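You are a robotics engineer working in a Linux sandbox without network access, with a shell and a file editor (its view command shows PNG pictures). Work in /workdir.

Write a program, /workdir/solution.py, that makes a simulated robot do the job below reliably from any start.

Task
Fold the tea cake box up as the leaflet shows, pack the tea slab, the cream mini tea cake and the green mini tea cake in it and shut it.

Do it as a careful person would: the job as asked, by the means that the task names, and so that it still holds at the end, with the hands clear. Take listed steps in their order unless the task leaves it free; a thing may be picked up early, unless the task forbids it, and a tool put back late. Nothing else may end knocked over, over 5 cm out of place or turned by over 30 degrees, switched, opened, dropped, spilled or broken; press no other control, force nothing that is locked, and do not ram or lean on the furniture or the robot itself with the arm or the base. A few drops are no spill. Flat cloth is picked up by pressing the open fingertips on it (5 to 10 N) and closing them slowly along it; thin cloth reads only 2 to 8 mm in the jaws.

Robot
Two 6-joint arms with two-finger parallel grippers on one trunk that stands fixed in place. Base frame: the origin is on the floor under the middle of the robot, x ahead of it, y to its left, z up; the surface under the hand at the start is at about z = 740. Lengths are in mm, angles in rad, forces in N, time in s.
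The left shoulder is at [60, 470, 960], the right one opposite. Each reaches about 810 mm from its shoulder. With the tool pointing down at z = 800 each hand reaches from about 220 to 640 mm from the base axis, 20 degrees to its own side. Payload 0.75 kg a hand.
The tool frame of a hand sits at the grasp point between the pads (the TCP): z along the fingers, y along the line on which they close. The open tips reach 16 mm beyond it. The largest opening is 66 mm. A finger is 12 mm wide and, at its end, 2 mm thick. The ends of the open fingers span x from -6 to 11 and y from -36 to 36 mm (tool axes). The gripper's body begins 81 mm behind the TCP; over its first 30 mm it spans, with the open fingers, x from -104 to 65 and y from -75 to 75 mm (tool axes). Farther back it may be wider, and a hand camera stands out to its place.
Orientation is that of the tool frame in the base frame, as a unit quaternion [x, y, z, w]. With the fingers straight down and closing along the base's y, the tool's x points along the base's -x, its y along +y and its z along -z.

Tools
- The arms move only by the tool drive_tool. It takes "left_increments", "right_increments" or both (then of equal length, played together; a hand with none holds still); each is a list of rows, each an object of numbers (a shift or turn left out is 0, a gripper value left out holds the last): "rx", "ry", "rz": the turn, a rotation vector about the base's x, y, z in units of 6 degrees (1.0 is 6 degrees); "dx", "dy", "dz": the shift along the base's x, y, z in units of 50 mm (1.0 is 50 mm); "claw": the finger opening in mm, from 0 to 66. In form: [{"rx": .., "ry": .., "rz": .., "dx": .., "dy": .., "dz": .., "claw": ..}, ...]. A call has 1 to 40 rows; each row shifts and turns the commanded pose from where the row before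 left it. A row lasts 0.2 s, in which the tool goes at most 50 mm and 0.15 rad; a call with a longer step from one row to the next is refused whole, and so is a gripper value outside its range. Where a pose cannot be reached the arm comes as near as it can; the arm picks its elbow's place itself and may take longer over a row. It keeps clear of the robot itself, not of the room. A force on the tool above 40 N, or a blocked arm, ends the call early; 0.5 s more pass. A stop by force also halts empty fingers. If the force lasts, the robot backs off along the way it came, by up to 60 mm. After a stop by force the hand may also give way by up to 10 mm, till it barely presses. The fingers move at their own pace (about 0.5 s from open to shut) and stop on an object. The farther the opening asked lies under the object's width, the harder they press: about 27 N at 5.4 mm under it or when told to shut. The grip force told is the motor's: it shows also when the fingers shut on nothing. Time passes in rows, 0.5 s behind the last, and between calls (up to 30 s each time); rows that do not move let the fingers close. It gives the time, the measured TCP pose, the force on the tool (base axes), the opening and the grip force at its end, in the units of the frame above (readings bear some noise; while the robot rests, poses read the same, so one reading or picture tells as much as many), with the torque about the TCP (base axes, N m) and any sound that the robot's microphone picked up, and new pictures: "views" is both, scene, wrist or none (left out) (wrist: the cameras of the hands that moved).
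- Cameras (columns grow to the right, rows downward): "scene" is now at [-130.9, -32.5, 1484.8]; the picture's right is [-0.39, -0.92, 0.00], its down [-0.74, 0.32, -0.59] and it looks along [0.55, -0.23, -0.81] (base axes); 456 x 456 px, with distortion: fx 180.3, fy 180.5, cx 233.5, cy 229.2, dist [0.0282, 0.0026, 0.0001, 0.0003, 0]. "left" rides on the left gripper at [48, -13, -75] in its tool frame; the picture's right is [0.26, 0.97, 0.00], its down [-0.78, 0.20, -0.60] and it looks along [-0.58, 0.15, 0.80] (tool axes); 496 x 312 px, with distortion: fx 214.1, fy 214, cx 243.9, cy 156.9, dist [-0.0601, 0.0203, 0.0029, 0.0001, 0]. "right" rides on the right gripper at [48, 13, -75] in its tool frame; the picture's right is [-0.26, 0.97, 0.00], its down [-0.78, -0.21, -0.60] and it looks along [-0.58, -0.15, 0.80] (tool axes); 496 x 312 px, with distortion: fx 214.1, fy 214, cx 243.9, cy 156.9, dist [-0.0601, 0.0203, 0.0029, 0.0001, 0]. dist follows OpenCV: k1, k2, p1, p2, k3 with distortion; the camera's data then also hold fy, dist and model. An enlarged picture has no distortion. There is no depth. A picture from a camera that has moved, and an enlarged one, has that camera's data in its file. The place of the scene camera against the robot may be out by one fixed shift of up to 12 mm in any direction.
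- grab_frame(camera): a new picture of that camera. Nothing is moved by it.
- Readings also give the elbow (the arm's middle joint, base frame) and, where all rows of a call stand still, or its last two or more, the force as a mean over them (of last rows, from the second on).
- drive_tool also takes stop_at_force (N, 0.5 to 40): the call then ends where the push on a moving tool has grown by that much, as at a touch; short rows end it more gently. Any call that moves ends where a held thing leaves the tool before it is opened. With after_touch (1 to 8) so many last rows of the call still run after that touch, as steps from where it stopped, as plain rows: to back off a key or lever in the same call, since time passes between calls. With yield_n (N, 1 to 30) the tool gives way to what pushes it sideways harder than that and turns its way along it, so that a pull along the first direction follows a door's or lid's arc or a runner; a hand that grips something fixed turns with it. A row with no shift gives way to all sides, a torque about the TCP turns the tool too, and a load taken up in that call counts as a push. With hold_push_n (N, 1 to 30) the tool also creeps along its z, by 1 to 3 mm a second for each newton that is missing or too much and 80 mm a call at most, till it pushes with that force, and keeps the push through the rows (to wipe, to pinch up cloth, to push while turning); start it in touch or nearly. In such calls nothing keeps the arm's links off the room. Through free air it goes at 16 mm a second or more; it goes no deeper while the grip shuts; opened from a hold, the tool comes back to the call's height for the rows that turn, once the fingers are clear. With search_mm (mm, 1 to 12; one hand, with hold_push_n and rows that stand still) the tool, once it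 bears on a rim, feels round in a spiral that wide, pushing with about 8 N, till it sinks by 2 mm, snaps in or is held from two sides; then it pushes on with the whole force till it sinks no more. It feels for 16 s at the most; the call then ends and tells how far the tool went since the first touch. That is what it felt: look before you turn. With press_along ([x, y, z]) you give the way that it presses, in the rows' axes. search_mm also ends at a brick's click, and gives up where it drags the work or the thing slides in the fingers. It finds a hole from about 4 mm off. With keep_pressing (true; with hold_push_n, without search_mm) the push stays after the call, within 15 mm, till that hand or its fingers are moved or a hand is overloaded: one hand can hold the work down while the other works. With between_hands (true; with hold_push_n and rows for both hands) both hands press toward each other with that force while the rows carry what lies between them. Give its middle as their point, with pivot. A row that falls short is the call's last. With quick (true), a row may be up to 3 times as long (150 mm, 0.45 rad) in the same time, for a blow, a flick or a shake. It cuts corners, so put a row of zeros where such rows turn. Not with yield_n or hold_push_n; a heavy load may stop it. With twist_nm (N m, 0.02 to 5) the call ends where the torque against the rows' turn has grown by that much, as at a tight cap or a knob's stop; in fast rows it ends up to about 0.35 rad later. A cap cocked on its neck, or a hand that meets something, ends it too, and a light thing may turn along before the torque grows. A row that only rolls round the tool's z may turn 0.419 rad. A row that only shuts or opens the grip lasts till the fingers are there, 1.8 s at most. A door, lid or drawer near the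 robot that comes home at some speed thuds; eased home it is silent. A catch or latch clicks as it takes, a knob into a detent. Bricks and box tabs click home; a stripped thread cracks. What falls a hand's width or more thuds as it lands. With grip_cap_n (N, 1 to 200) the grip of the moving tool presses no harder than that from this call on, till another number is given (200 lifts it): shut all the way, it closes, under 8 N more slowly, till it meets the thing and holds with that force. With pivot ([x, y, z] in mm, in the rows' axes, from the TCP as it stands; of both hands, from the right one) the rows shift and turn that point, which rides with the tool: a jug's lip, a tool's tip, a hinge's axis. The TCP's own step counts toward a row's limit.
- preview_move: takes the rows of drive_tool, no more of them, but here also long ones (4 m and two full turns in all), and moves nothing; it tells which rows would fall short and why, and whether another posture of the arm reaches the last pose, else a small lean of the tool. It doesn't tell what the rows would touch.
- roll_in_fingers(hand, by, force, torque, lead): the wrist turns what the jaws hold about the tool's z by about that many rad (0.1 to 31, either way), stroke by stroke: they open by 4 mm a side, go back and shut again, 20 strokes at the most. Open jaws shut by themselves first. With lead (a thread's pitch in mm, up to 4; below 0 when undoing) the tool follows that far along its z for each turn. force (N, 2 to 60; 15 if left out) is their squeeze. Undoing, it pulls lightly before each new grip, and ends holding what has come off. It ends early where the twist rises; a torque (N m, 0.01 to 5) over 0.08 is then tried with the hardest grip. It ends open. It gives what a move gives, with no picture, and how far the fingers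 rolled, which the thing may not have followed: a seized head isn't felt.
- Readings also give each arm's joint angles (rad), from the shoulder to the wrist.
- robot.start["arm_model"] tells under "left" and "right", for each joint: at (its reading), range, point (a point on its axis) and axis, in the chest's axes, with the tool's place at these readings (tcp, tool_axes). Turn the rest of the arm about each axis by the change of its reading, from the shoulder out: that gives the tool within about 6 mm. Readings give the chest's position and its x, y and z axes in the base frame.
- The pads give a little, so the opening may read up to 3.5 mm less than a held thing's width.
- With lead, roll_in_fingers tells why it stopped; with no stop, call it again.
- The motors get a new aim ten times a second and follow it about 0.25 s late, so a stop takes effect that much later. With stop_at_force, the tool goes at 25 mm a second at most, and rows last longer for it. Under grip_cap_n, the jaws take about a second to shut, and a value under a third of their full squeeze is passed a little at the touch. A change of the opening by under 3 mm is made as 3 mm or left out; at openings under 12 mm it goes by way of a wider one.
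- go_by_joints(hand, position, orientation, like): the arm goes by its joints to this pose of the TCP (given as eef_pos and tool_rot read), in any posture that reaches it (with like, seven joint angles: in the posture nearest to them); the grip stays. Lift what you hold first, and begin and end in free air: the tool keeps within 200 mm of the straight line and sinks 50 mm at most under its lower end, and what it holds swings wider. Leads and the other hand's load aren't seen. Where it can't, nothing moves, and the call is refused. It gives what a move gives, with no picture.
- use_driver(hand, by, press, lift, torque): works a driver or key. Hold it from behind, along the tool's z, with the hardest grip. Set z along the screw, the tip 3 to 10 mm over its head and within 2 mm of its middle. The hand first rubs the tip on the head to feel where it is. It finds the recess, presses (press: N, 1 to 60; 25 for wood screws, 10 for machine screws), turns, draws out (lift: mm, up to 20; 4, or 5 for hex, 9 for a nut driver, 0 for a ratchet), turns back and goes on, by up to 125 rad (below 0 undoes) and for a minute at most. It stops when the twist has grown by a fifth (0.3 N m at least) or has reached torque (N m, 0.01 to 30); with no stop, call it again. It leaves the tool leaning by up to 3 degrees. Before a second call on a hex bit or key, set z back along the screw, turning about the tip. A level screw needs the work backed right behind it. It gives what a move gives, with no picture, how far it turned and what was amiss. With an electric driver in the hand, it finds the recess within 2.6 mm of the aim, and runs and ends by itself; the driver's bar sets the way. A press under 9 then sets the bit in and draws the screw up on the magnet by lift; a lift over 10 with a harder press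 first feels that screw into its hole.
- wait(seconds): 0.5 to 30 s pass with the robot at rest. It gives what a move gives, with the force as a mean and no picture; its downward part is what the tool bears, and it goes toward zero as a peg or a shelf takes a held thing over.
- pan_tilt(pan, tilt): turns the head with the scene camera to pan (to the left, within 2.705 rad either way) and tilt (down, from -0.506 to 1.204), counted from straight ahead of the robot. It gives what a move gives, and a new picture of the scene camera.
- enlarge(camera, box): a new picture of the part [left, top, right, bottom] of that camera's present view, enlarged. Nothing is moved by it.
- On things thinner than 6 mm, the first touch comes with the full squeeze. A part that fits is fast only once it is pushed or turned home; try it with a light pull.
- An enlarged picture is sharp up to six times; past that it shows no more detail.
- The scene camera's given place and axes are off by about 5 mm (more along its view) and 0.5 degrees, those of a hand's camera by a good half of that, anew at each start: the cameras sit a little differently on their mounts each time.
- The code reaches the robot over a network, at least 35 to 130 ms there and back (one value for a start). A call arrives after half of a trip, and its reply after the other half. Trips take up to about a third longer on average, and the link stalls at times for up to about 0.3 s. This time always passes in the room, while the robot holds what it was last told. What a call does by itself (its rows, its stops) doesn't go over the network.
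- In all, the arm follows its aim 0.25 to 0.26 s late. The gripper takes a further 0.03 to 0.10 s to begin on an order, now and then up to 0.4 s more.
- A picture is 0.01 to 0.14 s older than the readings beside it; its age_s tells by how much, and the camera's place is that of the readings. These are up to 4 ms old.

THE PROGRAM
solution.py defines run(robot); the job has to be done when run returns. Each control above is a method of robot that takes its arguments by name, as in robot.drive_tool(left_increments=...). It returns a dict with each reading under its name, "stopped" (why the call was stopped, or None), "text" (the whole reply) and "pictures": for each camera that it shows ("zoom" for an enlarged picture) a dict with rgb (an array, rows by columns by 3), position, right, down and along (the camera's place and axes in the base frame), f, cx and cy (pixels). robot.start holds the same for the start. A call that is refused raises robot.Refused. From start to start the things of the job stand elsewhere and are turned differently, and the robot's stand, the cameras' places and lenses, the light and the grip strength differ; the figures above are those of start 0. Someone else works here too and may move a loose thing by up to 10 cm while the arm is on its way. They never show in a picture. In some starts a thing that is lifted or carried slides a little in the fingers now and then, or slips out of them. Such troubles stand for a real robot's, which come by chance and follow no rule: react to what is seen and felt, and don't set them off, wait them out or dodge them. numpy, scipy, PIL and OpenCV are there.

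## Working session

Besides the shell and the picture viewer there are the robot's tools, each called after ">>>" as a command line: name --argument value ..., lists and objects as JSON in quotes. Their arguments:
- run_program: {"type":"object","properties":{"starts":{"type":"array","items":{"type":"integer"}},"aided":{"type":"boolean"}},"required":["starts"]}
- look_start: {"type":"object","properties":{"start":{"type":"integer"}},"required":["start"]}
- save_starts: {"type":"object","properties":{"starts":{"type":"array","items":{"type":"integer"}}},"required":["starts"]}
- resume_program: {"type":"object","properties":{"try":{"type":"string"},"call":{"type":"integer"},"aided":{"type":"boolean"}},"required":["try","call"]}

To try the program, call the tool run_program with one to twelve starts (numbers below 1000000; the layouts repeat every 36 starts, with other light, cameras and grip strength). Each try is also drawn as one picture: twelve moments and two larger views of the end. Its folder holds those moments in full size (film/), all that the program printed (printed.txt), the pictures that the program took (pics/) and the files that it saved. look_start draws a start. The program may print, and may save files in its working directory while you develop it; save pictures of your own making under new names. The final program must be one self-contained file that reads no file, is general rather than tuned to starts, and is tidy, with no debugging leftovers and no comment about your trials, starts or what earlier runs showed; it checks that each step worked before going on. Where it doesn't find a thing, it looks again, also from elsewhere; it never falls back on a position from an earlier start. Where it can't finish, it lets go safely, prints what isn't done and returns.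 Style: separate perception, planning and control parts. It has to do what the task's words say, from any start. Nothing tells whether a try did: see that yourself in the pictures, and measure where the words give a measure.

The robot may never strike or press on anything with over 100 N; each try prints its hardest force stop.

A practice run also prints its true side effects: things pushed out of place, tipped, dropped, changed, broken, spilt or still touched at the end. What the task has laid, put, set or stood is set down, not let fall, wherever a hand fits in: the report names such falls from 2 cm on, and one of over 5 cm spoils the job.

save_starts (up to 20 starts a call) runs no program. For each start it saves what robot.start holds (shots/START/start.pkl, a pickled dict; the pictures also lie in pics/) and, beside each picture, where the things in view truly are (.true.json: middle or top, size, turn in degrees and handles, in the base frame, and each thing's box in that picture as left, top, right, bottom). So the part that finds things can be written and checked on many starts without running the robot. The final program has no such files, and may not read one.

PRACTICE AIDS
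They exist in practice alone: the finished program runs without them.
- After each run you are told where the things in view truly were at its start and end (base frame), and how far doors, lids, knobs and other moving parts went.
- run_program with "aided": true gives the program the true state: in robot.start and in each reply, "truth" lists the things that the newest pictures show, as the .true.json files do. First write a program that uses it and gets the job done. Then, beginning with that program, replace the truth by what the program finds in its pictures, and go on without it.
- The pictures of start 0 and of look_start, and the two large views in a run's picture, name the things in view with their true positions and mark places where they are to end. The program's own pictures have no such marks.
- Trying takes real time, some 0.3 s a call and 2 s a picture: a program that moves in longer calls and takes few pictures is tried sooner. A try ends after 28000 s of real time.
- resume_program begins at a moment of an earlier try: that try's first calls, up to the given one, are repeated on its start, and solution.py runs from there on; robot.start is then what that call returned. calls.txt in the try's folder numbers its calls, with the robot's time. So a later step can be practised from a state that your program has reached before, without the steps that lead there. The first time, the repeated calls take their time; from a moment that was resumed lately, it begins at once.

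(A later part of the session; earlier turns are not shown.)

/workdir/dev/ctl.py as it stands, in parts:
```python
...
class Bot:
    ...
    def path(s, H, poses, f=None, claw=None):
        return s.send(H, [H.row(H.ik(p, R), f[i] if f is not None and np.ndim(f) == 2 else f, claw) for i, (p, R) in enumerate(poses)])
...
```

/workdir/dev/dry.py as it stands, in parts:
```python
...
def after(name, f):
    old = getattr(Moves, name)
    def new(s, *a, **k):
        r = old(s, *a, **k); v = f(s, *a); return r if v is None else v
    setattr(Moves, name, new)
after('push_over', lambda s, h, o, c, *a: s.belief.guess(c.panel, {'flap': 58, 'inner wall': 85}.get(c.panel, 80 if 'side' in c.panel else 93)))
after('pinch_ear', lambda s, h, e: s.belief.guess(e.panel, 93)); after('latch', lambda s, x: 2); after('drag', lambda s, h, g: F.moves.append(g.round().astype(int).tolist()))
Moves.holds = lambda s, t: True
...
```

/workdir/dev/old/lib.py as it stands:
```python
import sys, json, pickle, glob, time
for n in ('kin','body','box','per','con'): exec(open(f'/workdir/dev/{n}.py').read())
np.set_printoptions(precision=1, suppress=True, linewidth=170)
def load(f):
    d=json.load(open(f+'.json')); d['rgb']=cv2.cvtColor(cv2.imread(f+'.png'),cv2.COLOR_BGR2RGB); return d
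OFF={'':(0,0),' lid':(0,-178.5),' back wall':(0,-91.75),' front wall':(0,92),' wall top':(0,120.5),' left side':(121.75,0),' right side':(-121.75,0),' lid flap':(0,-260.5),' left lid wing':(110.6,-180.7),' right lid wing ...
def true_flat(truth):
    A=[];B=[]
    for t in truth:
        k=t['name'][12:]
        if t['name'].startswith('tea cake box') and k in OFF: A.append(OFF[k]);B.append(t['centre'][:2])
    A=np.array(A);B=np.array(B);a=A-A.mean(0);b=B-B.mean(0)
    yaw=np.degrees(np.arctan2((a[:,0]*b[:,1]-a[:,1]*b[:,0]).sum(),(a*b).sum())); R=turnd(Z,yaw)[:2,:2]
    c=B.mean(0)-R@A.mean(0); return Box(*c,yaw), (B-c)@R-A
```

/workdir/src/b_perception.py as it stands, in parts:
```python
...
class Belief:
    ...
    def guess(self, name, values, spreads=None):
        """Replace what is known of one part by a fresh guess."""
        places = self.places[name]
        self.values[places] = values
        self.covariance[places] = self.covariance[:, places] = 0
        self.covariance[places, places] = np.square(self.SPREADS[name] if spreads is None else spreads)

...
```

```bash
cd /workdir; cat src/b_perception.py
```

```text
# ---------------------------------------------------------------------------------------------------------------------
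# Perception
# ---------------------------------------------------------------------------------------------------------------------

class Camera:
    """Where a picture was taken from, and through what lens."""

    def __init__(self, picture):
        self.size = vec(*picture['rgb'].shape[1::-1])
        self.position = vec(*picture['position'])
        self.axes = Rotation.from_matrix(np.transpose([picture[key] for key in ('right', 'down', 'along')])).as_matrix()
        self.focal = vec(picture['f'], picture.get('fy') or picture['f'])
        self.middle = vec(picture['cx'], picture['cy'])
        self.dist = np.zeros(5) if picture.get('dist') is None else vec(*picture['dist'])

    def carried(self, old, new):
        """The camera after the frame that it rides on has gone from the pose `old` to `new`."""
        other, rot = copy.copy(self), new[1] @ old[1].T
        other.position, other.axes = new[0] + rot @ (self.position - old[0]), rot @ self.axes
        return other

    def nudged(self, errors, pivot):
        return self.carried((pivot, np.eye(3)), (pivot + errors[:3], from_rotvec(errors[3:])))

    def project(self, points):
        local = (points - self.position) @ self.axes
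        x, y = np.moveaxis(local[..., :2] / np.maximum(local[..., 2:], 5), -1, 0)
        k1, k2, p1, p2, k3 = self.dist
        r2 = np.minimum(x * x + y * y, 3)
        scale = 1 + r2 * (k1 + r2 * (k2 + r2 * k3))
        bent = np.stack([x * scale + 2 * p1 * x * y + p2 * (r2 + 2 * x * x),
                         y * scale + 2 * p2 * x * y + p1 * (r2 + 2 * y * y)], -1)
        return np.clip(bent * self.focal + self.middle, -1e4, 1e4)

    def rays(self, pixels):
        bent = (pixels - self.middle) / self.focal
        flat = cv2.undistortPoints(bent.reshape(-1, 1, 2), np.eye(3), self.dist).reshape(bent.shape)
        return unit(np.concatenate([flat, np.ones_like(flat[..., :1])], -1)) @ self.axes.T


def sample(image, pixels, outside=0.0):
    return map_coordinates(image, [pixels[..., 1], pixels[..., 0]], order=1, cval=outside)


def square(size):
    return np.ones((size, size), np.uint8)


class Picture:
    """A picture taken apart into hues that shadows leave alone, the dashed cut edges of the card,
    and the places that the black robot hides."""

    def __init__(self, picture):
        self.camera = Camera(picture)
        red, green, blue = cv2.split(cv2.GaussianBlur(np.float32(picture['rgb']), (0, 0), 0.6))
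        self.light = red + green + blue
        self.warm = (red - blue) / (red + blue + 40)
        self.green = (2 * green - red - blue) / (2 * green + red + blue + 80)
        shade = np.log(self.light + 90)
        self.dashes = cv2.GaussianBlur(abs(shade - cv2.medianBlur(shade, 5)), (0, 0), 1.2)
        black = (self.light < 0.42 * np.percentile(self.light, 90)) & (self.warm < 0.16)
        self.hidden = np.float32(cv2.dilate(cv2.morphologyEx(np.uint8(black), cv2.MORPH_OPEN, square(7)), square(7)))

    def shows(self, pixels):
        return sample(self.hidden, pixels, 1.0) < 0.5

    def drop(self, field, pixels, normals):
        return sample(field, pixels - normals) - sample(field, pixels + normals)


class BoxOutline:
    """The edges of the box that a camera can make out: its silhouette, and cut edges that face the camera."""

    def __init__(self, camera, box, panel=None):
        chosen = np.ones_like(EDGE_CUT) if panel is None else EDGE_PANELS == NAMES.index(panel)
        panels, points, ways = EDGE_PANELS[chosen], EDGE_POINTS[chosen], EDGE_WAYS[chosen]
        outward = np.cross(ways, Z)
        places = box.placed(panels, points)
        pixels = camera.project(places)
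        along, out, up = (camera.project(box.placed(panels, points + way)) - pixels
                          for way in (ways, outward, Z * CARD / 2))
        normals = unit(along)[:, ::-1] * (1, -1)
        normals *= np.sign((out * normals).sum(1))[:, None]
        bulge = (up * normals).sum(1)
        brink = pixels + abs(bulge)[:, None] * normals
        inside, free, beyond = np.isinf(box.depth(camera.position, camera.rays(brink + vec(-1.5, 2, 4.5)[:, None, None] * normals)))
        views = places - camera.position
        nearest = box.depth(camera.position, unit(views))
        facing = -(box.turned(panels, outward) * unit(views)).sum(1)
        silhouette = free & beyond & ~inside & (nearest > np.linalg.norm(views, axis=1) - 30)
        rim = (EDGE_CUT[chosen] & ~free & (facing > 0.5) & (abs(bulge) > 0.7) & (places[:, 2] > TABLE + 8)
               & (nearest > np.linalg.norm(views, axis=1) - 4))
        keep = (silhouette | rim) & (np.linalg.norm(along, axis=1) > 0.2)
        points = points + (silhouette * np.sign(bulge))[:, None] * Z * CARD / 2
        self.panels, self.points, self.normals, self.rim = panels[keep], points[keep], normals[keep], rim[keep]

    def pixels(self, camera, box):
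        return camera.project(box.placed(self.panels, self.points))

    def strength(self, picture, probes):
        """How much the picture looks like this edge at each probe; 1 is a clear edge."""
        drop = picture.drop(picture.warm, probes, self.normals[:, None]) / 0.14
        return np.where(self.rim[:, None], sample(picture.dashes, probes) / 0.12, np.maximum(drop, -0.6 * drop))

    def support(self, picture, camera, box, reach):
        """Grows with each point that has an edge within `reach` pixels, and falls with each that has none."""
        pixels = self.pixels(camera, box)
        probes = pixels[:, None] + np.arange(-reach, reach + 0.1)[:, None] * self.normals[:, None]
        return (np.clip(self.strength(picture, probes).max(1), 0, 1) - 0.4) @ picture.shows(pixels)


class TeaOutline:
    """The silhouette of a piece of tea."""

    def __init__(self, tea, camera, pose):
        flat = camera.project(tea.placed(pose, tea.corners))
        hull = cv2.convexHull(np.float32(flat), returnPoints=False).ravel()
        self.points, ways = dotted(tea.corners[hull], 4)
        along = camera.project(tea.placed(pose, self.points + ways)) - self.pixels(camera, pose)
        self.normals = unit(along)[:, ::-1] * (1, -1)

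    def pixels(self, camera, pose):
        return camera.project(Tea.placed(pose, self.points))

    def strength(self, picture, probes):
        drops = [picture.drop(hue, probes, 1.5 * self.normals[:, None]) for hue in (picture.warm, picture.green)]
        return np.hypot(*drops) / 0.08


class Fit:
    """Draws a model's outline onto the edges in a picture, starting from a Gaussian guess at the model's values.

    `scene(values)` gives a camera and a thing, and `outline(camera, thing)` the edges that should show.
    """

    def __init__(self, picture, scene, outline, mean, covariance, reaches, free=None, start=None):
        root, count = np.linalg.cholesky(covariance), len(mean)
        nudges = np.diag(np.sqrt(np.diag(covariance)) / 100)
        away = np.zeros(count) if start is None else start
        for reach in reaches:
            values = mean + root @ away
            edges = outline(*scene(values))
            pixels = edges.pixels(*scene(values))
            slopes = np.zeros((len(pixels), count))
            for k in range(count) if free is None else free:
                slopes[:, k] = ((edges.pixels(*scene(values + nudges[k])) - pixels) * edges.normals).sum(1) / nudges[k, k]
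            slopes = slopes @ root
            offsets, found = self.search(picture, edges, pixels, reach)
            change = np.zeros(count)
            for _ in range(5):
                misses = offsets - slopes @ change
                weights = found / (1 + (misses / max(reach / 4, 0.7)) ** 2) / max(reach / 2, 1.5) ** 2
                sureness = slopes.T @ (slopes * weights[:, None]) + np.eye(count)
                change = np.linalg.solve(sureness, slopes.T @ (offsets * weights) - away)
            away = away + change
        self.values, self.covariance = mean + root @ away, root @ np.linalg.inv(sureness) @ root.T
        self.hits = (found & (abs(misses) < 1.5)).sum()
        self.share = self.hits / max(picture.shows(pixels).sum(), 1)
        self.merit = self.hits * (1 + self.share) - away @ away / 2

    @staticmethod
    def search(picture, edges, pixels, reach):
        """How far along its normal the best edge lies from each point, and whether there is one."""
        steps = np.arange(-reach, reach + 0.1, 0.5)
        probes = pixels[:, None] + steps[:, None] * edges.normals[:, None]
        strengths = edges.strength(picture, probes) * picture.shows(probes)
        best = (np.minimum(strengths, 1) * (1 - 0.4 * abs(steps) / reach) + 0.3 * strengths).argmax(1)
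        near = np.clip(best[:, None] + np.arange(-2, 3), 0, len(steps) - 1)
        weights = np.maximum(np.take_along_axis(strengths, near, 1), 1e-3) ** 4
        return (steps[near] * weights).sum(1) / weights.sum(1), weights[:, 2] > 0.35 ** 4


class Belief:
    """What the pictures have shown so far: one Gaussian over the errors of the arms and cameras and the box's state."""

    ARM = [0.012] * 3 + [0.04] * 3 + [4] * 3 + [0.01] * 3 + [3] * 3 + [0.006] * 3
    SPREADS = {'left': ARM, 'right': ARM, 'scene': [9] * 3 + [0.01] * 3, 'shake': [0.4] * 3 + [0.002] * 3,
               'pose': [10, 10, 4], **{name: [0.01] for name in NAMES}}

    def __init__(self):
        owners = np.array([name for name, spreads in self.SPREADS.items() for _ in spreads])
        self.places = {name: np.flatnonzero(owners == name) for name in self.SPREADS}
        self.values = np.zeros(len(owners))
        self.covariance = np.diag(np.concatenate(list(self.SPREADS.values())) ** 2.0)

    def __getitem__(self, name):
        return self.values[self.places[name]]

    def guess(self, name, values, spreads=None):
        """Replace what is known of one part by a fresh guess."""
        places = self.places[name]
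        self.values[places] = values
        self.covariance[places] = self.covariance[:, places] = 0
        self.covariance[places, places] = np.square(self.SPREADS[name] if spreads is None else spreads)

    def loosen(self, name, spreads):
        self.covariance[self.places[name], self.places[name]] += np.square(spreads)

    def box(self, values=None):
        values = self.values if values is None else values
        return Box(values[self.places['pose']], values[-len(NAMES):])

    def camera(self, shot, values=None):
        """The true place of the camera that took a shot."""
        values = self.values if values is None else values
        camera, errors = shot.picture.camera, values[self.places[shot.source]]
        if shot.source == 'scene':
            camera = camera.nudged(errors, camera.position)
        else:
            told, true = shot.arm.forward(shot.q), shot.arm.forward(shot.q, errors)
            camera = camera.carried(told, true)
            camera = camera.nudged(np.r_[true[1] @ errors[12:15], true[1] @ errors[15:]], camera.position)
        aimed_at = camera.position + camera.axes[:, 2] * (camera.position[2] - TABLE)
        return camera.nudged(values[self.places['shake']], aimed_at)

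    def fit(self, shot, reaches, tries=1):
        """The best of some fits of the box's outline to a shot."""
        self.guess('shake', 0)
        loose = [name for name in NAMES if self.covariance[self.places[name], self.places[name]] > 0.01]
        free = np.concatenate([self.places[name] for name in (shot.source, 'shake', 'pose', *loose)])
        chance, fits = np.random.default_rng(0), []
        while len(fits) < tries and sum(fit.share > 0.85 for fit in fits) < 2:
            fits.append(Fit(shot.picture, lambda values: (self.camera(shot, values), self.box(values)), BoxOutline,
                            self.values, self.covariance, reaches, free,
                            chance.normal(size=len(self.values)) * 0.7 * bool(fits)))
        return max(fits, key=lambda fit: fit.merit)

    def adopt(self, fit):
        self.values, self.covariance = fit.values.copy(), (fit.covariance + fit.covariance.T) / 2
        self.guess('shake', 0)

    def scan(self, shots, panel, angles):
        """Take up the angle at which a panel's own edges match some shots best; in doubt, the one expected."""
        views = [(shot.picture, self.camera(shot), 1.5 if shot.source == 'scene' else 3) for shot in shots]
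        values, merits = self.values.copy(), []
        for angle in angles:
            values[self.places[panel]] = angle
            box = self.box(values)
            merits.append(sum(BoxOutline(camera, box, panel).support(picture, camera, box, reach)
                              for picture, camera, reach in views))
        surprise = np.minimum(abs(angles - self[panel]) / 6, 4)
        self.guess(panel, angles[np.argmax(merits - surprise)], 4)


class Shot:
    """A picture, with the camera that took it and, for a hand's camera, the joint angles of its arm."""

    def __init__(self, picture, source, arm=None, q=None):
        self.picture, self.source, self.arm, self.q = Picture(picture), source, arm, q


class TopView:
    """A shot laid out on a level plane, as a map of square cells."""

    CELL = 4
    GRID = np.stack(np.meshgrid(np.arange(120, 780, CELL), np.arange(-620, 560, CELL), indexing='ij'), -1)

    def __init__(self, shot, camera, height):
        self.camera, self.points = camera, np.dstack([self.GRID, np.full(self.GRID.shape[:2], TABLE + height)])
        pixels = camera.project(self.points)
        self.shown = shot.picture.shows(pixels)
        warm, green = sample(shot.picture.warm, pixels), sample(shot.picture.green, pixels)
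        middle = self.shown & (abs(self.GRID[..., 0] - 420) < 110)
        bare = middle & (warm <= np.percentile(warm[middle], 40))
        self.warm, self.green = warm - np.median(warm[bare]), green - np.median(green[bare])

    def looks_like(self, name):
        if name == 'tea slab':
            return self.green < -0.07
        if name == 'green cake':
            return self.green > 0.06
        low, high = (0.035, 0.17) if name == 'cream cake' else (0.12, 0.36)
        return (self.warm > low) & (self.warm < high) & (abs(self.green) < 0.07)

    def match(self, name, shape, yaws):
        """Where a shape, centred in its array, best covers what has the hue of `name`: the pose and a mark up to 1."""
        evidence = np.float32(2 * self.looks_like(name) - 1) * self.shown
        shape, best = np.float32(shape), []
        stencil = 2 * shape - cv2.dilate(shape, square(7))
        for yaw in yaws:
            spin = cv2.getRotationMatrix2D((len(shape) // 2,) * 2, float(yaw), 1)
            marks = cv2.filter2D(evidence, -1, cv2.warpAffine(stencil, spin, stencil.shape), borderType=cv2.BORDER_CONSTANT)
            marks = (marks + stencil.clip(max=0).sum()) / shape.sum()
            best.append((marks.max(), *self.GRID[np.unravel_index(marks.argmax(), marks.shape)], yaw))
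        mark, *pose = max(best)
        return vec(*pose), mark

    def patch(self, radius):
        """A square of cells about the origin."""
        steps = np.arange(-radius, radius + 1) * self.CELL
        return np.stack(np.meshgrid(steps, steps, 0, indexing='ij'), -1)[:, :, 0]

    def find_box(self, box):
        rays = unit(box.centre + self.patch(78) @ box.rot.T - self.camera.position)
        return self.match('card', np.isfinite(box.depth(self.camera.position, rays)), range(-180, 180, 4))

    def find_tea(self, tea):
        x, y, _ = np.moveaxis(self.patch(18), -1, 0)
        shape = np.hypot(x, y) < 29 if tea.round else (abs(x) < 51) & (abs(y) < 25)
        return self.match(tea.name, shape, [0] if tea.round else range(-90, 90, 6))

    def not_table(self, box, teas):
        """The cells that are neither bare table nor covered by the things of the job."""
        known = np.isfinite(box.depth(self.camera.position, unit(self.points - self.camera.position)))
        for tea in teas:
            known |= np.linalg.norm(self.GRID - tea.pose[:2], axis=-1) < (40 if tea.round else 62)
        known = cv2.dilate(np.uint8(known), square(5))
        odd = (cv2.GaussianBlur(self.warm, (0, 0), 1) > 0.03) | (~self.shown & (self.GRID[..., 0] < 320))
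        return self.GRID[cv2.morphologyEx(np.uint8(odd & (known == 0)), cv2.MORPH_OPEN, square(4)) > 0]


class Eyes:
    """Takes the pictures and keeps the belief and the poses of the tea up to date."""

    GAZES = ((0.0, 0.95), (0.25, 1.1), (-0.25, 0.85))

    def __init__(self, robot, belief):
        self.robot, self.belief = robot, belief
        self.gaze(0)

    def gaze(self, number):
        pan, tilt = self.GAZES[number]
        self.head = Camera(self.robot.pan_tilt(pan=pan, tilt=tilt)['pictures']['scene'])

    def scene(self, point, radius):
        """An enlarged shot of what lies within `radius` of a point."""
        half = self.head.focal[0] * radius / ((point - self.head.position) @ self.head.axes[:, 2])
        middle = np.clip(self.head.project(point), half + 1, self.head.size - half - 1)
        corners = [int(value) for value in (*middle - half, *middle + half)]
        return Shot(self.robot.enlarge(camera='scene', box=corners)['pictures']['zoom'], 'scene')

    def wrist(self, hand):
        return Shot(self.robot.grab_frame(camera=hand.name)['pictures'][hand.name], hand.name, hand.arm, hand.read_q)

    def survey(self, height=0.0):
        shot = self.scene(vec(380, -30, TABLE), 620)
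        return TopView(shot, self.belief.camera(shot), height)

    def search(self, name, find):
        """Look over the whole table until `find` succeeds, if need be with the head turned elsewhere."""
        for number in range(len(self.GAZES)):
            if number:
                self.gaze(number)
            found = find()
            if number:
                self.gaze(0)
            if found:
                return
        raise Trouble(f'the {name} is not to be seen')

    def find_box(self, panels=(), close_ups=()):
        def find():
            self.belief.guess('pose', self.survey().find_box(self.belief.box())[0])
            return self.track_box(panels, close_ups, tries=4)
        self.search('box', find)

    def track_box(self, panels=(), close_ups=(), tries=1):
        """Fit the box near where it is believed to be, and measure the folds of `panels` afresh.
        From one side alone a standing panel can look like a flat one; close-ups tell them apart."""
        belief = copy.deepcopy(self.belief)
        belief.loosen('pose', (4, 4, 1.5))
        shut = belief['back wall'] > 60
        shot = self.scene(belief.box().at(0, 0 if shut else -50, 20), 150 if shut else 265)
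        fit = belief.fit(shot, (14, 8, 5, 3, 2), tries)
        if panels:
            belief.values = fit.values
            for panel in panels:
                belief.scan([shot, *close_ups], panel, np.arange(-60 if 'ear' in panel else -9, 125, 3))
            fit = belief.fit(shot, (5, 3, 2))
        if fit.share < 0.6 or fit.hits < 60:
            return False
        self.belief.adopt(fit)
        return True

    def sight_box(self, hand, tries=1):
        """Learn from a hand's own camera where that hand truly is against the box."""
        fit = self.belief.fit(self.wrist(hand), (20, 14, 8, 5, 3, 2) if tries > 1 else (8, 5, 3, 2), tries)
        if fit.share < 0.65 or fit.hits < 40:
            return False
        self.belief.adopt(fit)
        return True

    def find_tea(self, *teas):
        missing = list(teas)

        def find():
            view = self.survey(14)
            for tea in list(missing):
                pose, mark = view.find_tea(tea)
                if mark > 0 and self.spot_tea(tea, pose, TABLE):
                    missing.remove(tea)
            return not missing
        self.search(' or the '.join(tea.name for tea in teas), find)

    def refind_tea(self, *teas):
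        """Make sure that pieces of tea still lie where they did, and search for those that do not."""
        lost = [tea for tea in teas if not self.spot_tea(tea, tea.pose[:3], tea.level)]
        if lost:
            self.find_tea(*lost)

    def spot_tea(self, tea, pose, level):
        tea.pose = vec(*pose, level)
        return self.track_tea(tea, self.scene(vec(*pose[:2], level), 130))

    def track_tea(self, tea, shot, spreads=(5, 5, 5, 1)):
        """Fit a piece of tea near where it is believed to be."""
        camera, chance = self.belief.camera(shot), np.random.default_rng(0)
        fit = max((Fit(shot.picture, lambda pose: (camera, pose), lambda *scene: TeaOutline(tea, *scene), tea.pose,
                       np.diag(np.square(spreads)), (16, 10, 6, 3, 2), start=chance.normal(size=4) * bool(k))
                   for k in range(10)), key=lambda fit: fit.merit)
        if fit.share < 0.6 or fit.hits < 12:
            return False
        tea.pose = fit.values
        return True
```

```bash
cd /workdir; cat dev/debug.py dev/b.py dev/lib.py dev/m.py
```

```text
# ===== debug layer (development only) =====
import base64, inspect, json, pickle, sys, time as _time
np.set_printoptions(precision=1, suppress=True, linewidth=200)
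SHORT = {'left side': 'FS', 'right side': 'NS', 'left front ear': 'Ffe', 'right front ear': 'Nfe', 'left back ear': 'Fbe', 'right back ear': 'Nbe', 'front wall': 'fw', 'wall top': 'top', 'inner wall': 'inn', 'back wall': 'bw', 'lid': 'lid', 'left lid wing': 'Fw', 'right lid wing': 'Nw', 'lid flap': 'flap'}
MINE = dict(zip(['far side', 'near side', 'far front ear', 'near front ear', 'far back ear', 'near back ear', 'front wall', 'wall top', 'inner wall', 'back wall', 'lid', 'far wing', 'near wing', 'flap'], SHORT.values()))
class D:
    log = open('log.txt', 'w', buffering=1); calls = 0; t = 0; ang = {}; last = {}; box = None; teas = []; n = 0; job = None; step = 0; reading = {}; rgb = None; heard = ''
def say(*a, loud=False):
    print(f'{D.calls:3d}', *a, file=D.log)
    if loud: print(f'{D.calls:3d}', *a)
def take_truth(r):
    teas = []
    for t in r.get('truth') or []:
        if t['name'] == 'tea cake box': D.box = vec(*t['centre'][:2], (t['yaw'] % 360) - 180); D.tilt = t.get('tilt')
        elif 'now' in t and t['name'][13:] in SHORT: D.ang[SHORT[t['name'][13:]]] = t['now']
        elif t['name'] in ('tea slab', 'mini tea cake'): teas.append((t['name'], vec(*t['centre']), t.get('yaw')))
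    if teas: D.teas = teas
def changes():
    out = []
    for k, v in D.ang.items():
        if abs(v - D.last.get(k, 0)) > .9: out.append(f'{k}={v:.0f}'); D.last[k] = v
    if D.box is not None and (abs(D.box - D.last.get('box', 0)).max() > 1.5 or D.tilt): out.append(f'box={D.box.astype(int).tolist()}' + (f' TILT {D.tilt}' if D.tilt else '')); D.last['box'] = D.box
    out.append(D.heard); D.heard = ''
    return ' '.join(out)
class Proxy:
    def __init__(s, robot): s.robot = robot; s.start = robot.start; s.Refused = robot.Refused; take_truth(robot.start)
    def __getattr__(s, name):
        def call(**k):
            D.calls += 1
            r = getattr(s.robot, name)(**k); D.t = r.get('time', D.t); take_truth(r)
            if name == 'drive_tool': D.reading = r
            if r.get('heard'): D.heard += f" HEARD {r['heard']}"
            if r.get('stopped'): say('STOP', r['stopped'][:110], loud='held thing' not in r['stopped'])
            for p in (r.get('pictures') or {}).values(): D.rgb = p['rgb']
            return r
        return call
def caller():
    f = sys._getframe(2); names = []
    while f and len(names) < 2:
        if f.f_code.co_name not in ('go', 'achieve', '<lambda>', 'reached', 'done', 'find', 'search'): names.append(f.f_code.co_name)
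        f = f.f_back
    return '<'.join(names)
_go = Driver.go
def go(self, **o):
    moved = [h for h in self.hands if h.path]
    if not moved: return
    if caller().split('<')[0] in ('park', 'lift_clear', 'zero', 'settle', 'calibrate'): return _go(self, **o)
    try: _go(self, **o)
    finally:
        b = self.hands[0].belief.box()
        say(caller().split('<')[0], *[f"{h.name[0].upper()}{b.local(h.where()[0]).round().astype(int).tolist()} e{np.round(-h.lag() @ b.rot).astype(int).tolist()} F{np.round(D.reading[h.name + '_force']).astype(int).tolist()} o{h.opening:.0f}".replace(', ', ',') for h in moved], changes())
Driver.go = go
def draw(pixels, marks, tag):
    k = 2 if D.rgb.shape[1] < 600 else 1
    im = cv2.resize(np.uint8(D.rgb)[..., ::-1], None, fx=k, fy=k, interpolation=cv2.INTER_CUBIC)
    for u, m in zip(pixels, marks): cv2.circle(im, tuple(np.round((u + .5) * k - .5).astype(int).tolist()), 1, (0, 255, 0) if m else (255, 0, 0), -1)
    cv2.imwrite(f'o{D.calls:03d}_{tag}.jpg', im, [cv2.IMWRITE_JPEG_QUALITY, 85])
_fit = Belief.fit
def fit(self, shot, reaches, tries=1):
    f = _fit(self, shot, reaches, tries); D.fit = f; D.shot = shot
    return f
Belief.fit = fit
def watch_box(name):
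    old = getattr(Eyes, name)
    def new(self, *a, **k):
        t0 = _time.process_time(); ok = old(self, *a, **k); f, b = D.fit, self.belief
        box, cam = b.box(f.values), b.camera(D.shot, f.values); o = BoxOutline(cam, box); draw(o.pixels(cam, box), o.rim, D.shot.source)
        panels = a[0] if name == 'track_box' and a else ()
        if not (ok and 'calibrate' in caller() and f.share > .9): say(f"  {name[0]}<{caller().split('<')[0]} {'' if ok else 'FAIL '}{f.share:.2f}/{f.hits} {box.pose}" + (f' err {box.pose - D.box}' if D.box is not None else ''),
            *[f'{MINE[p]}={box.folds[p]:.0f}' + (f'({D.ang[MINE[p]]:.0f})' if MINE[p] in D.ang else '') for p in dict.fromkeys(panels)], changes())
        return ok
    setattr(Eyes, name, new)
watch_box('track_box'); watch_box('sight_box')
_Fit = Fit.__init__
def Fit_init(self, *a, **k):
    _Fit(self, *a, **k); D.fits = getattr(D, 'fits', [])[-5:] + [self]
Fit.__init__ = Fit_init
_track_tea = Eyes.track_tea
def track_tea(self, tea, shot, *a):
    before = tea.pose; ok = _track_tea(self, tea, shot, *a); f = max(D.fits, key=lambda f: f.merit); cam = self.belief.camera(shot)
    o = TeaOutline(tea, cam, f.values); draw(o.pixels(cam, f.values), [0] * 999, 'tea')
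    true = min(D.teas, key=lambda t: np.linalg.norm(t[1][:2] - f.values[:2])) if D.teas else None
    if not (ok and shot.source == 'scene' and f.share > .8 and abs(f.values - before)[:2].max() < 4): say(f"  {tea.name} {shot.source} {'' if ok else 'FAIL '}{f.share:.2f}/{f.hits} {f.values} shift {f.values - before}" + (f' true {true[1]} {true[2]}' if true else ''))
    return ok
Eyes.track_tea = track_tea
_find_tea = TopView.find_tea
def find_tea(self, tea):
    r = _find_tea(self, tea); say('  find_tea', tea.name, r[0], f'{r[1]:.2f}'); return r
TopView.find_tea = find_tea
_transfer = Bench.transfer
def transfer(self, tea, spots, *a):
    t0 = _time.process_time(); r = _transfer(self, tea, spots, *a)
    show = lambda rot: f'facing {np.degrees(np.arctan2(-rot[1, 0], -rot[0, 0])):.0f} lean {np.degrees(np.arccos(-rot[2, 2])):.0f}'
    say('  transfer', tea.name, tea.pose, len(spots), r and f'{show(r.take)} -> {r.spot} {show(r.put)}', f'{_time.process_time() - t0:.1f}s'); return r
Bench.transfer = transfer
_withdraw = Moves.let_go
def withdraw(self):
    say('TROUBLE', sys.exc_info()[1], loud=True); _withdraw(self)
Moves.let_go = withdraw
def snapshot(job):
    return dict(values=job.belief.values, cov=job.belief.covariance, bench=job.bench and dict(job.bench.__dict__, arm=None, fixtures=None), teas=[t.pose for t in job.teas], levels=[t.level for t in job.teas], step=D.step, unsure=job.moves.driver.unsure,
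                hands=[{k: getattr(h, k) for k in ('q', 'drag', 'force', 'commanded', 'queued', 'tip')} for h in job.moves.hands], calls=D.calls)
def restore(job, s):
    job.belief.values, job.belief.covariance = s['values'], s['cov']; job.moves.driver.unsure = s['unsure']
    job.bench = Bench(s['bench']['clutter']); job.bench.edge, job.bench.back = s['bench']['edge'], s['bench']['back']
    for t, p, l in zip(job.teas, s['teas'], s.get('levels', [TABLE] * 3)): t.pose, t.level = p, l
    for h, v in zip(job.moves.hands, s['hands']): h.__dict__.update(v)
def save(): pickle.dump(snapshot(D.job), open(f'snap{D.calls:03d}.pkl', 'wb'))
_look = Job.look
def look(self, *a, **k):
    r = _look(self, *a, **k)
    if self.bench: save()
    return r
Job.look = look
_steps = Job.steps
def steps(job):
    def watched(k, what, step):
        def run(*a):
            D.step = k; save(); say(f'=== {k} {what} t={D.t:.0f}')
            step(*a)
            if k == 0: say('bench', job.bench.edge, job.bench.back, 'box', job.belief['pose'], loud=True)
        return run
    D.job = job; out = [(what, watched(k, what, step), *rest) for k, (what, step, *rest) in enumerate(_steps(job))]
    if RESUME: restore(job, pickle.loads(base64.b64decode(RESUME)))
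    return out[FIRST:LAST + 1]
Job.steps = steps
_run = run
def run(robot):
    if RESUME: D.calls = pickle.loads(base64.b64decode(RESUME))['calls']
    try: _run(Proxy(robot))
    finally:
        if D.job: D.step += 1; save()
        say(f'end t={D.t:.0f}', D.job and ' '.join(f'{MINE[k]}={v:.0f}' for k, v in D.job.box.folds.items() if k != 'floor'), loud=True)
#!/usr/bin/env python3
# b.py final | b.py [-l LAST] [-r RUNDIR CALL [-f FIRST]] [-x extra.py] : builds solution.py
import sys, glob, base64, pickle
a = sys.argv[1:]
s = ''.join(open(f).read() for f in sorted(glob.glob('/workdir/src/[a-e]_*.py')))
if a != ['final']:
    opt = lambda k, n=1: a[a.index(k) + n] if k in a else None
    first, resume = 0, None
    if '-r' in a:
        d = glob.glob(f'/workdir/runs/{opt("-r")}*')[0]; raw = open(f'{d}/snap{int(opt("-r", 2)):03d}.pkl', 'rb').read(); first = int(opt('-f') or pickle.loads(raw)['step'])
        resume = base64.b64encode(raw).decode(); print('resume', d.split('/')[-1], 'at call', pickle.loads(raw)['calls'], 'step', first)
    s += open('/workdir/dev/debug.py').read() + f'FIRST, LAST, RESUME = {first}, {opt("-l") or 98}, {resume!r}\n'
    if '-x' in a: s += open(opt('-x')).read()
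open('/workdir/solution.py', 'w').write(s)
import sys, json, pickle, glob, time
for n in sorted(glob.glob('/workdir/src/[a-e]_*.py')): exec(compile(open(n).read(),n,'exec'))
np.set_printoptions(precision=1, suppress=True, linewidth=170)
def load(f):
    d=json.load(open(f+'.json')); d['rgb']=cv2.cvtColor(cv2.imread(f+'.png'),cv2.COLOR_BGR2RGB); return d
OFF={'':(0,0),' lid':(0,-178.5),' back wall':(0,-91.75),' front wall':(0,92),' wall top':(0,120.5),' left side':(121.75,0),' right side':(-121.75,0),' lid flap':(0,-260.5),' left lid wing':(110.6,-180.7),' right lid wing':(-110.6,-180.7),' right back ear':(-122,-91),' left back ear':(122,-91),' right front ear':(-122,92.5),' left front ear':(122,92.5)}
def true_flat(truth):
    A=[];B=[]
    for t in truth:
        k=t['name'][12:]
        if t['name'].startswith('tea cake box') and k in OFF: A.append(OFF[k]);B.append(t['centre'][:2])
    A=np.array(A);B=np.array(B);a=A-A.mean(0);b=B-B.mean(0)
    yaw=np.degrees(np.arctan2((a[:,0]*b[:,1]-a[:,1]*b[:,0]).sum(),(a*b).sum())); R=turnd(Z,yaw)[:2,:2]
    return vec(*(B.mean(0)-R@A.mean(0)),yaw)
def overlay(rgb,cam,box,k=2):
    o=BoxOutline(cam,box); im=cv2.resize(np.uint8(rgb)[...,::-1],None,fx=k,fy=k,interpolation=cv2.INTER_CUBIC)
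    for u,r in zip(o.pixels(cam,box),o.rim): cv2.circle(im,tuple(np.round((u+.5)*k-.5).astype(int).tolist()),1,(0,255,0) if r else (255,0,0),-1)
    return im
#!/usr/bin/env python3
import sys, cv2, numpy as np
# m.py cols scale files...
cols=int(sys.argv[1]); sc=float(sys.argv[2]); fs=sys.argv[3:]
ims=[]
for f in fs:
    im=cv2.imread(f)
    if im is None: continue
    if sc!=1: im=cv2.resize(im,None,fx=sc,fy=sc,interpolation=cv2.INTER_CUBIC if sc>1 else cv2.INTER_AREA)
    cv2.putText(im,'/'.join(f.split('/')[-1:])[:-4],(3,12),0,0.45,(0,255,255),1,cv2.LINE_AA)
    ims.append(im)
h=max(i.shape[0] for i in ims); w=max(i.shape[1] for i in ims)
rows=(len(ims)+cols-1)//cols
out=np.zeros((rows*h,cols*w,3),np.uint8)
for k,i in enumerate(ims): out[k//cols*h:k//cols*h+i.shape[0],k%cols*w:k%cols*w+i.shape[1]]=i
cv2.imwrite('/tmp/a.png',out); print(out.shape)
```

```bash
cd /workdir; python3 - <<'EOF'
import sys; sys.path.insert(0,'dev'); from sub import sub
sub('dev/dry.py',("after('push_over', lambda s, h, o, c, *a: s.belief.guess(c.panel, {'flap': 58, 'inner wall': 85}.get(c.panel, 80 if 'side' in c.panel else 93)))\n",""))
EOF
time python3 dev/dry.py 0 1 5 8 2>&1 | cut -c1-900
```

```text
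== layout 0 [318.4  71.9  -0.1]
The box is folded, packed and shut.
   calls 229 pics 90 time 732 [[318, 55, 0], [416, 55, 0], [392, 55, 0], [387, 115, 0], [403, 115, 0], [394, 45, 0]]
    7:pin<try_fold room=4; 7:bite<pry hands=8 room=4; 7:pry<try_fold hands=6; 7:bite<push_over hands=8 room=4; 7:push_over<try_fold hands=3 room=4; 9:park<latch hands=13
== layout 1 [454.7 256.9 -38.1]
The box is folded, packed and shut.
   calls 253 pics 98 time 776 [[364, 55, 0], [416, 55, 0], [392, 55, 0], [387, 115, 0], [403, 115, 0], [394, 45, 0]]
    7:pin<try_fold room=4; 7:bite<pry hands=8 room=4; 7:pry<try_fold hands=6; 7:bite<push_over hands=8 room=4; 7:push_over<try_fold hands=3 room=4; 9:park<latch hands=13
== layout 5 [393.7 103.8  -2.9]
The box is folded, packed and shut.
   calls 237 pics 96 time 751 [[324, 55, 0], [416, 55, 0], [343, 55, 0], [393, 55, 0], [358, 47, 0], [332, 115, 0], [403, 115, 0], [388, 45, 0]]
    7:bite<pry hands=8; 7:pry<try_fold hands=6; 7:bite<push_over hands=8; 7:push_over<try_fold hands=3; 9:park<latch hands=10
== layout 8 [343. 135.  -1.]
The box is folded, packed and shut.
   calls 249 pics 100 time 785 [[316, 55, 0], [412, 55, 0], [336, 55, 0], [393, 55, 0], [350, 47, 0], [326, 115, 0], [403, 115, 0], [380, 45, 0]]
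    1:touch_down<try_fold stand=9; 1:bite<pry stand=9; 1:bite<push_over stand=9; 7:bite<pry hands=8; 7:pry<try_fold hands=6; 7:bite<push_over hands=8; 7:push_over<try_fold hands=3; 9:park<latch hands=9; 13:park<look stand=8
real	2m4.383s
user	2m3.169s
sys	0m0.429s
```

```bash
cd /workdir; python3 dev/b.py; ls runs | tail -5
```

```text
050_start5
051_start1
051_start5
051_start8
052_start1
```

>>> run_program --starts '[5,1,8]' --aided true

```text
start 5: the program ran to its end; ended at 787 s after 330 calls; force stops 0; side effects: none; picture: runs/053_start5/film.png
truly, at the start (base frame, mm): tea cake box middle [394.0, 104.0, 741.0], turned 177.0 degrees; tea slab middle [381.0, -268.0, 750.0], turned 155.0 degrees; tea cake box inside top [393.0, 102.0, 743.0], turned 177.0 degrees; mini tea cake middle [490.0, -294.0, 750.0], turned -36.0 degrees; mini tea cake middle [350.0, -437.0, 750.0], turned 154.0 degrees; tea cake box back wall middle [389.0, 12.0, 741.0], turned to -0.0 degrees (shut 90.0, open 0.0); tea cake box right back ear middle [268.0, 19.0, 741.0], turned to 0.0 degrees (shut 90.0, open 0.0); tea cake box right side middle [272.0, 110.0, 741.0], turned to 0.0 degrees (shut 90.0, open 0.0); tea cake box lid middle [385.0, -74.0, 741.0], turned to -0.0 degrees (shut 90.0, open 0.0); tea cake box right lid wing middle [274.0, -71.0, 741.0], turned to 0.0 degrees (shut 90.0, open 0.0); tea cake box front wall middle [398.0, 196.0, 741.0], turned to -0.0 degrees (shut 90.0, open 0.0); tea cake box right front ear middle [277.0, 202.0, 741.0], turned to -0.0 degrees (shut 90.0, open 0.0); tea cake box left back ear middle [510.0, 7.0, 741.0], turned to 0.0 degrees (shut 90.0, open 0.0); tea cake box left side middle [515.0,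 98.0, 741.0], turned to 0.0 degrees (shut 90.0, open 0.0); tea cake box wall top middle [400.0, 224.0, 741.0], turned to -0.0 degrees (shut 90.0, open 0.0); tea cake box left lid wing middle [495.0, -83.0, 741.0], turned to 0.0 degrees (shut 90.0, open 0.0)
truly, at the end (base frame, mm): tea cake box middle [372.0, 51.0, 741.0], turned 178.0 degrees; tea slab middle [339.0, -305.0, 750.0], turned -180.0 degrees; tea cake box inside top [372.0, 49.0, 743.0], turned 178.0 degrees; mini tea cake middle [490.0, -294.0, 750.0], turned -36.0 degrees; mini tea cake middle [350.0, -437.0, 750.0], turned 154.0 degrees; tea cake box lid flap middle [361.0, -209.0, 742.0], turned to 0.2 degrees (shut 90.0, open 0.0); tea cake box wall top middle [377.0, 164.0, 743.0], turned to 154.3 degrees (shut 90.0, open 0.0); tea cake box front wall middle [376.0, 142.0, 742.0], turned to 0.2 degrees (shut 90.0, open 0.0); tea cake box inner wall middle [376.0, 136.0, 746.0], turned to 23.1 degrees (shut 90.0, open 0.0); leaflet middle [643.0, 285.0, 873.0], turned -82.0 degrees; tea cake box lid middle [365.0, -127.0, 742.0], turned to -0.1 degrees (shut 90.0, open 0.0); tea cake box right front ear middle [303.0, 106.0, 768.0], turned to 110.6 degrees (shut 90.0, open 0.0); tea cake box right lid wing middle [254.0, -126.0, 742.0], turned to 0.2 degrees (shut 90.0, open 0.0); tea cake box left front ear middle [456.0, 119.0, 776.0], turned to 72.7 degrees (shut 90.0, open 0.0); tea cake box left lid wing middle [475.0, -135.0, 742.0], turned to 0.4 degrees (shut 90.0, open 0.0); blue sample tube middle [428.0, -760.0, 803.0], turned -90.0 degrees
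truly, parts that move: tea cake box back wall turns from 90 (shut) to 0 (open) degrees: -0 at the start, -0.4 to 0.2 on the way, 0 at the end; tea cake box right back ear turns from 90 (shut) to 0 (open) degrees: 0 at the start, -38.6 to 172 on the way, 90 at the end; tea cake box right side turns from 90 (shut) to 0 (open) degrees: 0 at the start, 0 to 150.8 on the way, 85.9 at the end; tea cake box lid turns from 90 (shut) to 0 (open) degrees: -0 at the start, -0.1 to 0.2 on the way, -0.1 at the end; tea cake box right lid wing turns from 90 (shut) to 0 (open) degrees: 0 at the start, 0 to 0.3 on the way, 0.2 at the end; tea cake box front wall turns from 90 (shut) to 0 (open) degrees: -0 at the start, -0.1 to 0.2 on the way, 0.2 at the end; tea cake box right front ear turns from 90 (shut) to 0 (open) degrees: -0 at the start, -38.7 to 123.6 on the way, 110.6 at the end; tea cake box left back ear turns from 90 (shut) to 0 (open) degrees: 0 at the start, -32.4 to 172 on the way, 95.6 at the end
 39 bench 232 564 box [396.1 102.7  -3.1]
180 TROUBLE the fingertip slipped off the edge
192 TROUBLE the fingertip slipped off the edge
204 TROUBLE the fingertip slipped off the edge
216 TROUBLE the fingertip slipped off the edge
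314 TROUBLE the box has moved
329 TROUBLE the box is not to be seen
Stopped, because the box is not to be seen. Not done: roll the front wall over the ears; fold the far wing; fold the near wing; fold the flap; pack the tea slab; pack the cream cake; pack the green cake; shut the lid
330 end t=787 fw=-0 top=9 inn=75 bw=0 lid=0 flap=0 FS=82 Ffe=76 Fbe=96 Fw=0 NS=81 Nfe=82 Nbe=96 Nw=0

start 1: the program ran to its end; ended at 644 s after 280 calls; force stops 0; side effects: none; picture: runs/053_start1/film.png
truly, at the start (base frame, mm): tea cake box middle [455.0, 257.0, 741.0], turned 142.0 degrees; tea slab middle [436.0, -70.0, 750.0], turned 70.0 degrees; tea cake box inside top [454.0, 256.0, 743.0], turned 142.0 degrees; mini tea cake middle [320.0, -108.0, 750.0], turned -62.0 degrees; mini tea cake middle [542.0, -185.0, 750.0], turned -139.0 degrees; tea cake box lid flap middle [294.0, 52.0, 741.0], turned to 0.0 degrees (shut 90.0, open 0.0); tea cake box left lid wing middle [430.0, 46.0, 741.0], turned to 0.0 degrees (shut 90.0, open 0.0); tea cake box lid middle [345.0, 117.0, 741.0], turned to -0.0 degrees (shut 90.0, open 0.0); tea cake box right lid wing middle [256.0, 183.0, 741.0], turned to 0.0 degrees (shut 90.0, open 0.0); tea cake box back wall middle [398.0, 185.0, 741.0], turned to -0.0 degrees (shut 90.0, open 0.0); tea cake box left back ear middle [494.0, 110.0, 741.0], turned to 0.0 degrees (shut 90.0, open 0.0); tea cake box right back ear middle [303.0, 260.0, 741.0], turned to 0.0 degrees (shut 90.0, open 0.0); tea cake box right side middle [359.0, 332.0, 741.0], turned to 0.0 degrees (shut 90.0, open 0.0); tea cake box left side middle [550.0, 182.0, 741.0], turned to 0.0 degrees (shut 90.0, open 0.0); tea cake box front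 wall middle [511.0, 329.0, 741.0], turned to -0.0 degrees (shut 90.0, open 0.0); tea cake box right front ear middle [416.0, 405.0, 741.0], turned to -0.0 degrees (shut 90.0, open 0.0)
truly, at the end (base frame, mm): tea cake box middle [387.0, 48.0, 742.0], turned 179.0 degrees; tea slab middle [431.0, -406.0, 750.0], turned 180.0 degrees; tea cake box inside top [387.0, 46.0, 743.0], turned 179.0 degrees; mini tea cake middle [339.0, -307.0, 750.0], turned -63.0 degrees; mini tea cake middle [518.0, -306.0, 750.0], turned -140.0 degrees; blue sample tube middle [478.0, -560.0, 803.0], turned -90.0 degrees; tea cake box lid flap middle [382.0, -213.0, 742.0], turned to 0.2 degrees (shut 90.0, open 0.0); filling block middle [450.0, -620.0, 754.0], turned -90.0 degrees; tea cake box wall top middle [389.0, 161.0, 743.0], turned to 154.9 degrees (shut 90.0, open 0.0); tea cake box front wall middle [389.0, 139.0, 741.0], turned to -0.0 degrees (shut 90.0, open 0.0); tea cake box right lid wing middle [273.0, -132.0, 742.0], turned to 0.2 degrees (shut 90.0, open 0.0); tea cake box inner wall middle [389.0, 133.0, 745.0], turned to 22.6 degrees (shut 90.0, open 0.0); tea cake box lid middle [384.0, -131.0, 741.0], turned to -0.0 degrees (shut 90.0, open 0.0); tea cake box right front ear middle [314.0, 103.0, 771.0], turned to 108.6 degrees (shut 90.0, open 0.0); tea cake box left front ear middle [469.0, 116.0, 776.0], turned to 76.4 degrees (shut 90.0, open 0.0); tea cake box left lid wing middle [494.0, -136.0, 742.0], turned to 0.3 degrees (shut 90.0, open 0.0)
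truly, parts that move: tea cake box lid flap turns from 90 (shut) to 0 (open) degrees: 0 at the start, 0 to 0.2 on the way, 0.2 at the end; tea cake box left lid wing turns from 90 (shut) to 0 (open) degrees: 0 at the start, 0 to 0.4 on the way, 0.3 at the end; tea cake box lid turns from 90 (shut) to 0 (open) degrees: -0 at the start, -0.2 to 0.3 on the way, -0 at the end; tea cake box right lid wing turns from 90 (shut) to 0 (open) degrees: 0 at the start, 0 to 0.2 on the way, 0.2 at the end; tea cake box back wall turns from 90 (shut) to 0 (open) degrees: -0 at the start, -0.4 to 0.2 on the way, 0 at the end; tea cake box left back ear turns from 90 (shut) to 0 (open) degrees: 0 at the start, -30.6 to 172 on the way, 93.9 at the end; tea cake box right back ear turns from 90 (shut) to 0 (open) degrees: 0 at the start, -49.6 to 172 on the way, 94.8 at the end; tea cake box right side turns from 90 (shut) to 0 (open) degrees: 0 at the start, 0 to 153.8 on the way, 78.8 at the end
 39 bench 248 640 box [455.1 256.2 -38. ]
242 TROUBLE the box has moved
250 TROUBLE the box has moved
258 TROUBLE the box has moved
266 TROUBLE the box has moved
274 TROUBLE the box has moved
279 TROUBLE the box has moved
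Stopped, because the box has moved. Not done: roll the front wall over the ears; fold the far wing; fold the near wing; fold the flap; pack the tea slab; pack the cream cake; pack the green cake; shut the lid
280 end t=644 fw=3 top=9 inn=75 bw=0 lid=0 flap=0 FS=81 Ffe=77 Fbe=94 Fw=0 NS=81 Nfe=82 Nbe=96 Nw=0

start 8: the program ran to its end; ended at 628 s after 261 calls; force stops 0; side effects: none; picture: runs/053_start8/film.png
truly, at the start (base frame, mm): tea cake box middle [343.0, 135.0, 741.0], turned 179.0 degrees; tea slab middle [426.0, -229.0, 750.0], turned 161.0 degrees; tea cake box inside top [343.0, 133.0, 743.0], turned 179.0 degrees; mini tea cake middle [356.0, -328.0, 750.0], turned 5.0 degrees; mini tea cake middle [311.0, -215.0, 750.0], turned 135.0 degrees; tea cake box back wall middle [341.0, 43.0, 741.0], turned to -0.0 degrees (shut 90.0, open 0.0); tea cake box lid middle [340.0, -43.0, 741.0], turned to -0.0 degrees (shut 90.0, open 0.0); tea cake box left back ear middle [463.0, 42.0, 741.0], turned to 0.0 degrees (shut 90.0, open 0.0); tea cake box right back ear middle [220.0, 46.0, 741.0], turned to 0.0 degrees (shut 90.0, open 0.0); tea cake box lid flap middle [338.0, -125.0, 741.0], turned to 0.0 degrees (shut 90.0, open 0.0); tea cake box left side middle [465.0, 133.0, 741.0], turned to 0.0 degrees (shut 90.0, open 0.0); tea cake box left lid wing middle [450.0, -48.0, 741.0], turned to 0.0 degrees (shut 90.0, open 0.0); tea cake box right side middle [221.0, 137.0, 741.0], turned to 0.0 degrees (shut 90.0, open 0.0); tea cake box right lid wing middle [229.0, -44.0, 741.0], turned to 0.0 degrees (shut 90.0, open 0.0); tea cake box front wall middle [345.0, 227.0, 741.0], turned to -0.0 degrees (shut 90.0, open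 0.0); tea cake box wall top middle [345.0, 255.0, 741.0], turned to -0.0 degrees (shut 90.0, open 0.0)
truly, at the end (base frame, mm): tea cake box middle [359.0, 51.0, 742.0], turned 178.0 degrees; tea slab middle [379.0, -429.0, 750.0], turned 0.0 degrees; tea cake box inside top [359.0, 49.0, 743.0], turned 178.0 degrees; mini tea cake middle [356.0, -328.0, 750.0], turned 5.0 degrees; mini tea cake middle [435.0, -304.0, 750.0], turned 135.0 degrees; tea cake box lid flap middle [353.0, -209.0, 742.0], turned to 0.3 degrees (shut 90.0, open 0.0); leaflet middle [618.0, 323.0, 873.0], turned -90.0 degrees; tea cake box wall top middle [362.0, 164.0, 743.0], turned to 154.7 degrees (shut 90.0, open 0.0); blue sample tube middle [378.0, -710.0, 803.0], turned -90.0 degrees; tea cake box front wall middle [362.0, 143.0, 742.0], turned to 0.0 degrees (shut 90.0, open 0.0); tea cake box inner wall middle [362.0, 137.0, 745.0], turned to 23.1 degrees (shut 90.0, open 0.0); tea cake box lid middle [355.0, -127.0, 742.0], turned to -0.0 degrees (shut 90.0, open 0.0); tea cake box right front ear middle [287.0, 107.0, 772.0], turned to 108.4 degrees (shut 90.0, open 0.0); tea cake box left front ear middle [441.0, 119.0, 775.0], turned to 76.4 degrees (shut 90.0, open 0.0); tea cake box right lid wing middle [244.0, -127.0, 742.0], turned to 0.3 degrees (shut 90.0, open 0.0); tea cake box left lid wing middle [465.0, -133.0, 742.0], turned to 0.3 degrees (shut 90.0, open 0.0)
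truly, parts that move: tea cake box back wall turns from 90 (shut) to 0 (open) degrees: -0 at the start, -0.4 to 0.2 on the way, 0 at the end; tea cake box lid turns from 90 (shut) to 0 (open) degrees: -0 at the start, -0.1 to 0.2 on the way, -0 at the end; tea cake box left back ear turns from 90 (shut) to 0 (open) degrees: 0 at the start, -31.9 to 172 on the way, 93.3 at the end; tea cake box right back ear turns from 90 (shut) to 0 (open) degrees: 0 at the start, -40.4 to 172 on the way, 94.6 at the end; tea cake box lid flap turns from 90 (shut) to 0 (open) degrees: 0 at the start, 0 to 0.3 on the way, 0.3 at the end; tea cake box left side turns from 90 (shut) to 0 (open) degrees: 0 at the start, 0 to 149 on the way, 67.8 at the end; tea cake box left lid wing turns from 90 (shut) to 0 (open) degrees: 0 at the start, 0 to 0.3 on the way, 0.3 at the end; tea cake box right side turns from 90 (shut) to 0 (open) degrees: 0 at the start, 0 to 151.3 on the way, 78.3 at the end
 39 bench 230 528 box [339.5 133.9  -1.2]
223 TROUBLE the box has moved
231 TROUBLE the box has moved
239 TROUBLE the box has moved
247 TROUBLE the box has moved
255 TROUBLE the box has moved
260 TROUBLE the box has moved
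Stopped, because the box has moved. Not done: roll the front wall over the ears; fold the far wing; fold the near wing; fold the flap; pack the tea slab; pack the cream cake; pack the green cake; shut the lid
261 end t=628 fw=3 top=9 inn=75 bw=0 lid=0 flap=0 FS=81 Ffe=77 Fbe=94 Fw=0 NS=81 Nfe=82 Nbe=96 Nw=0
```

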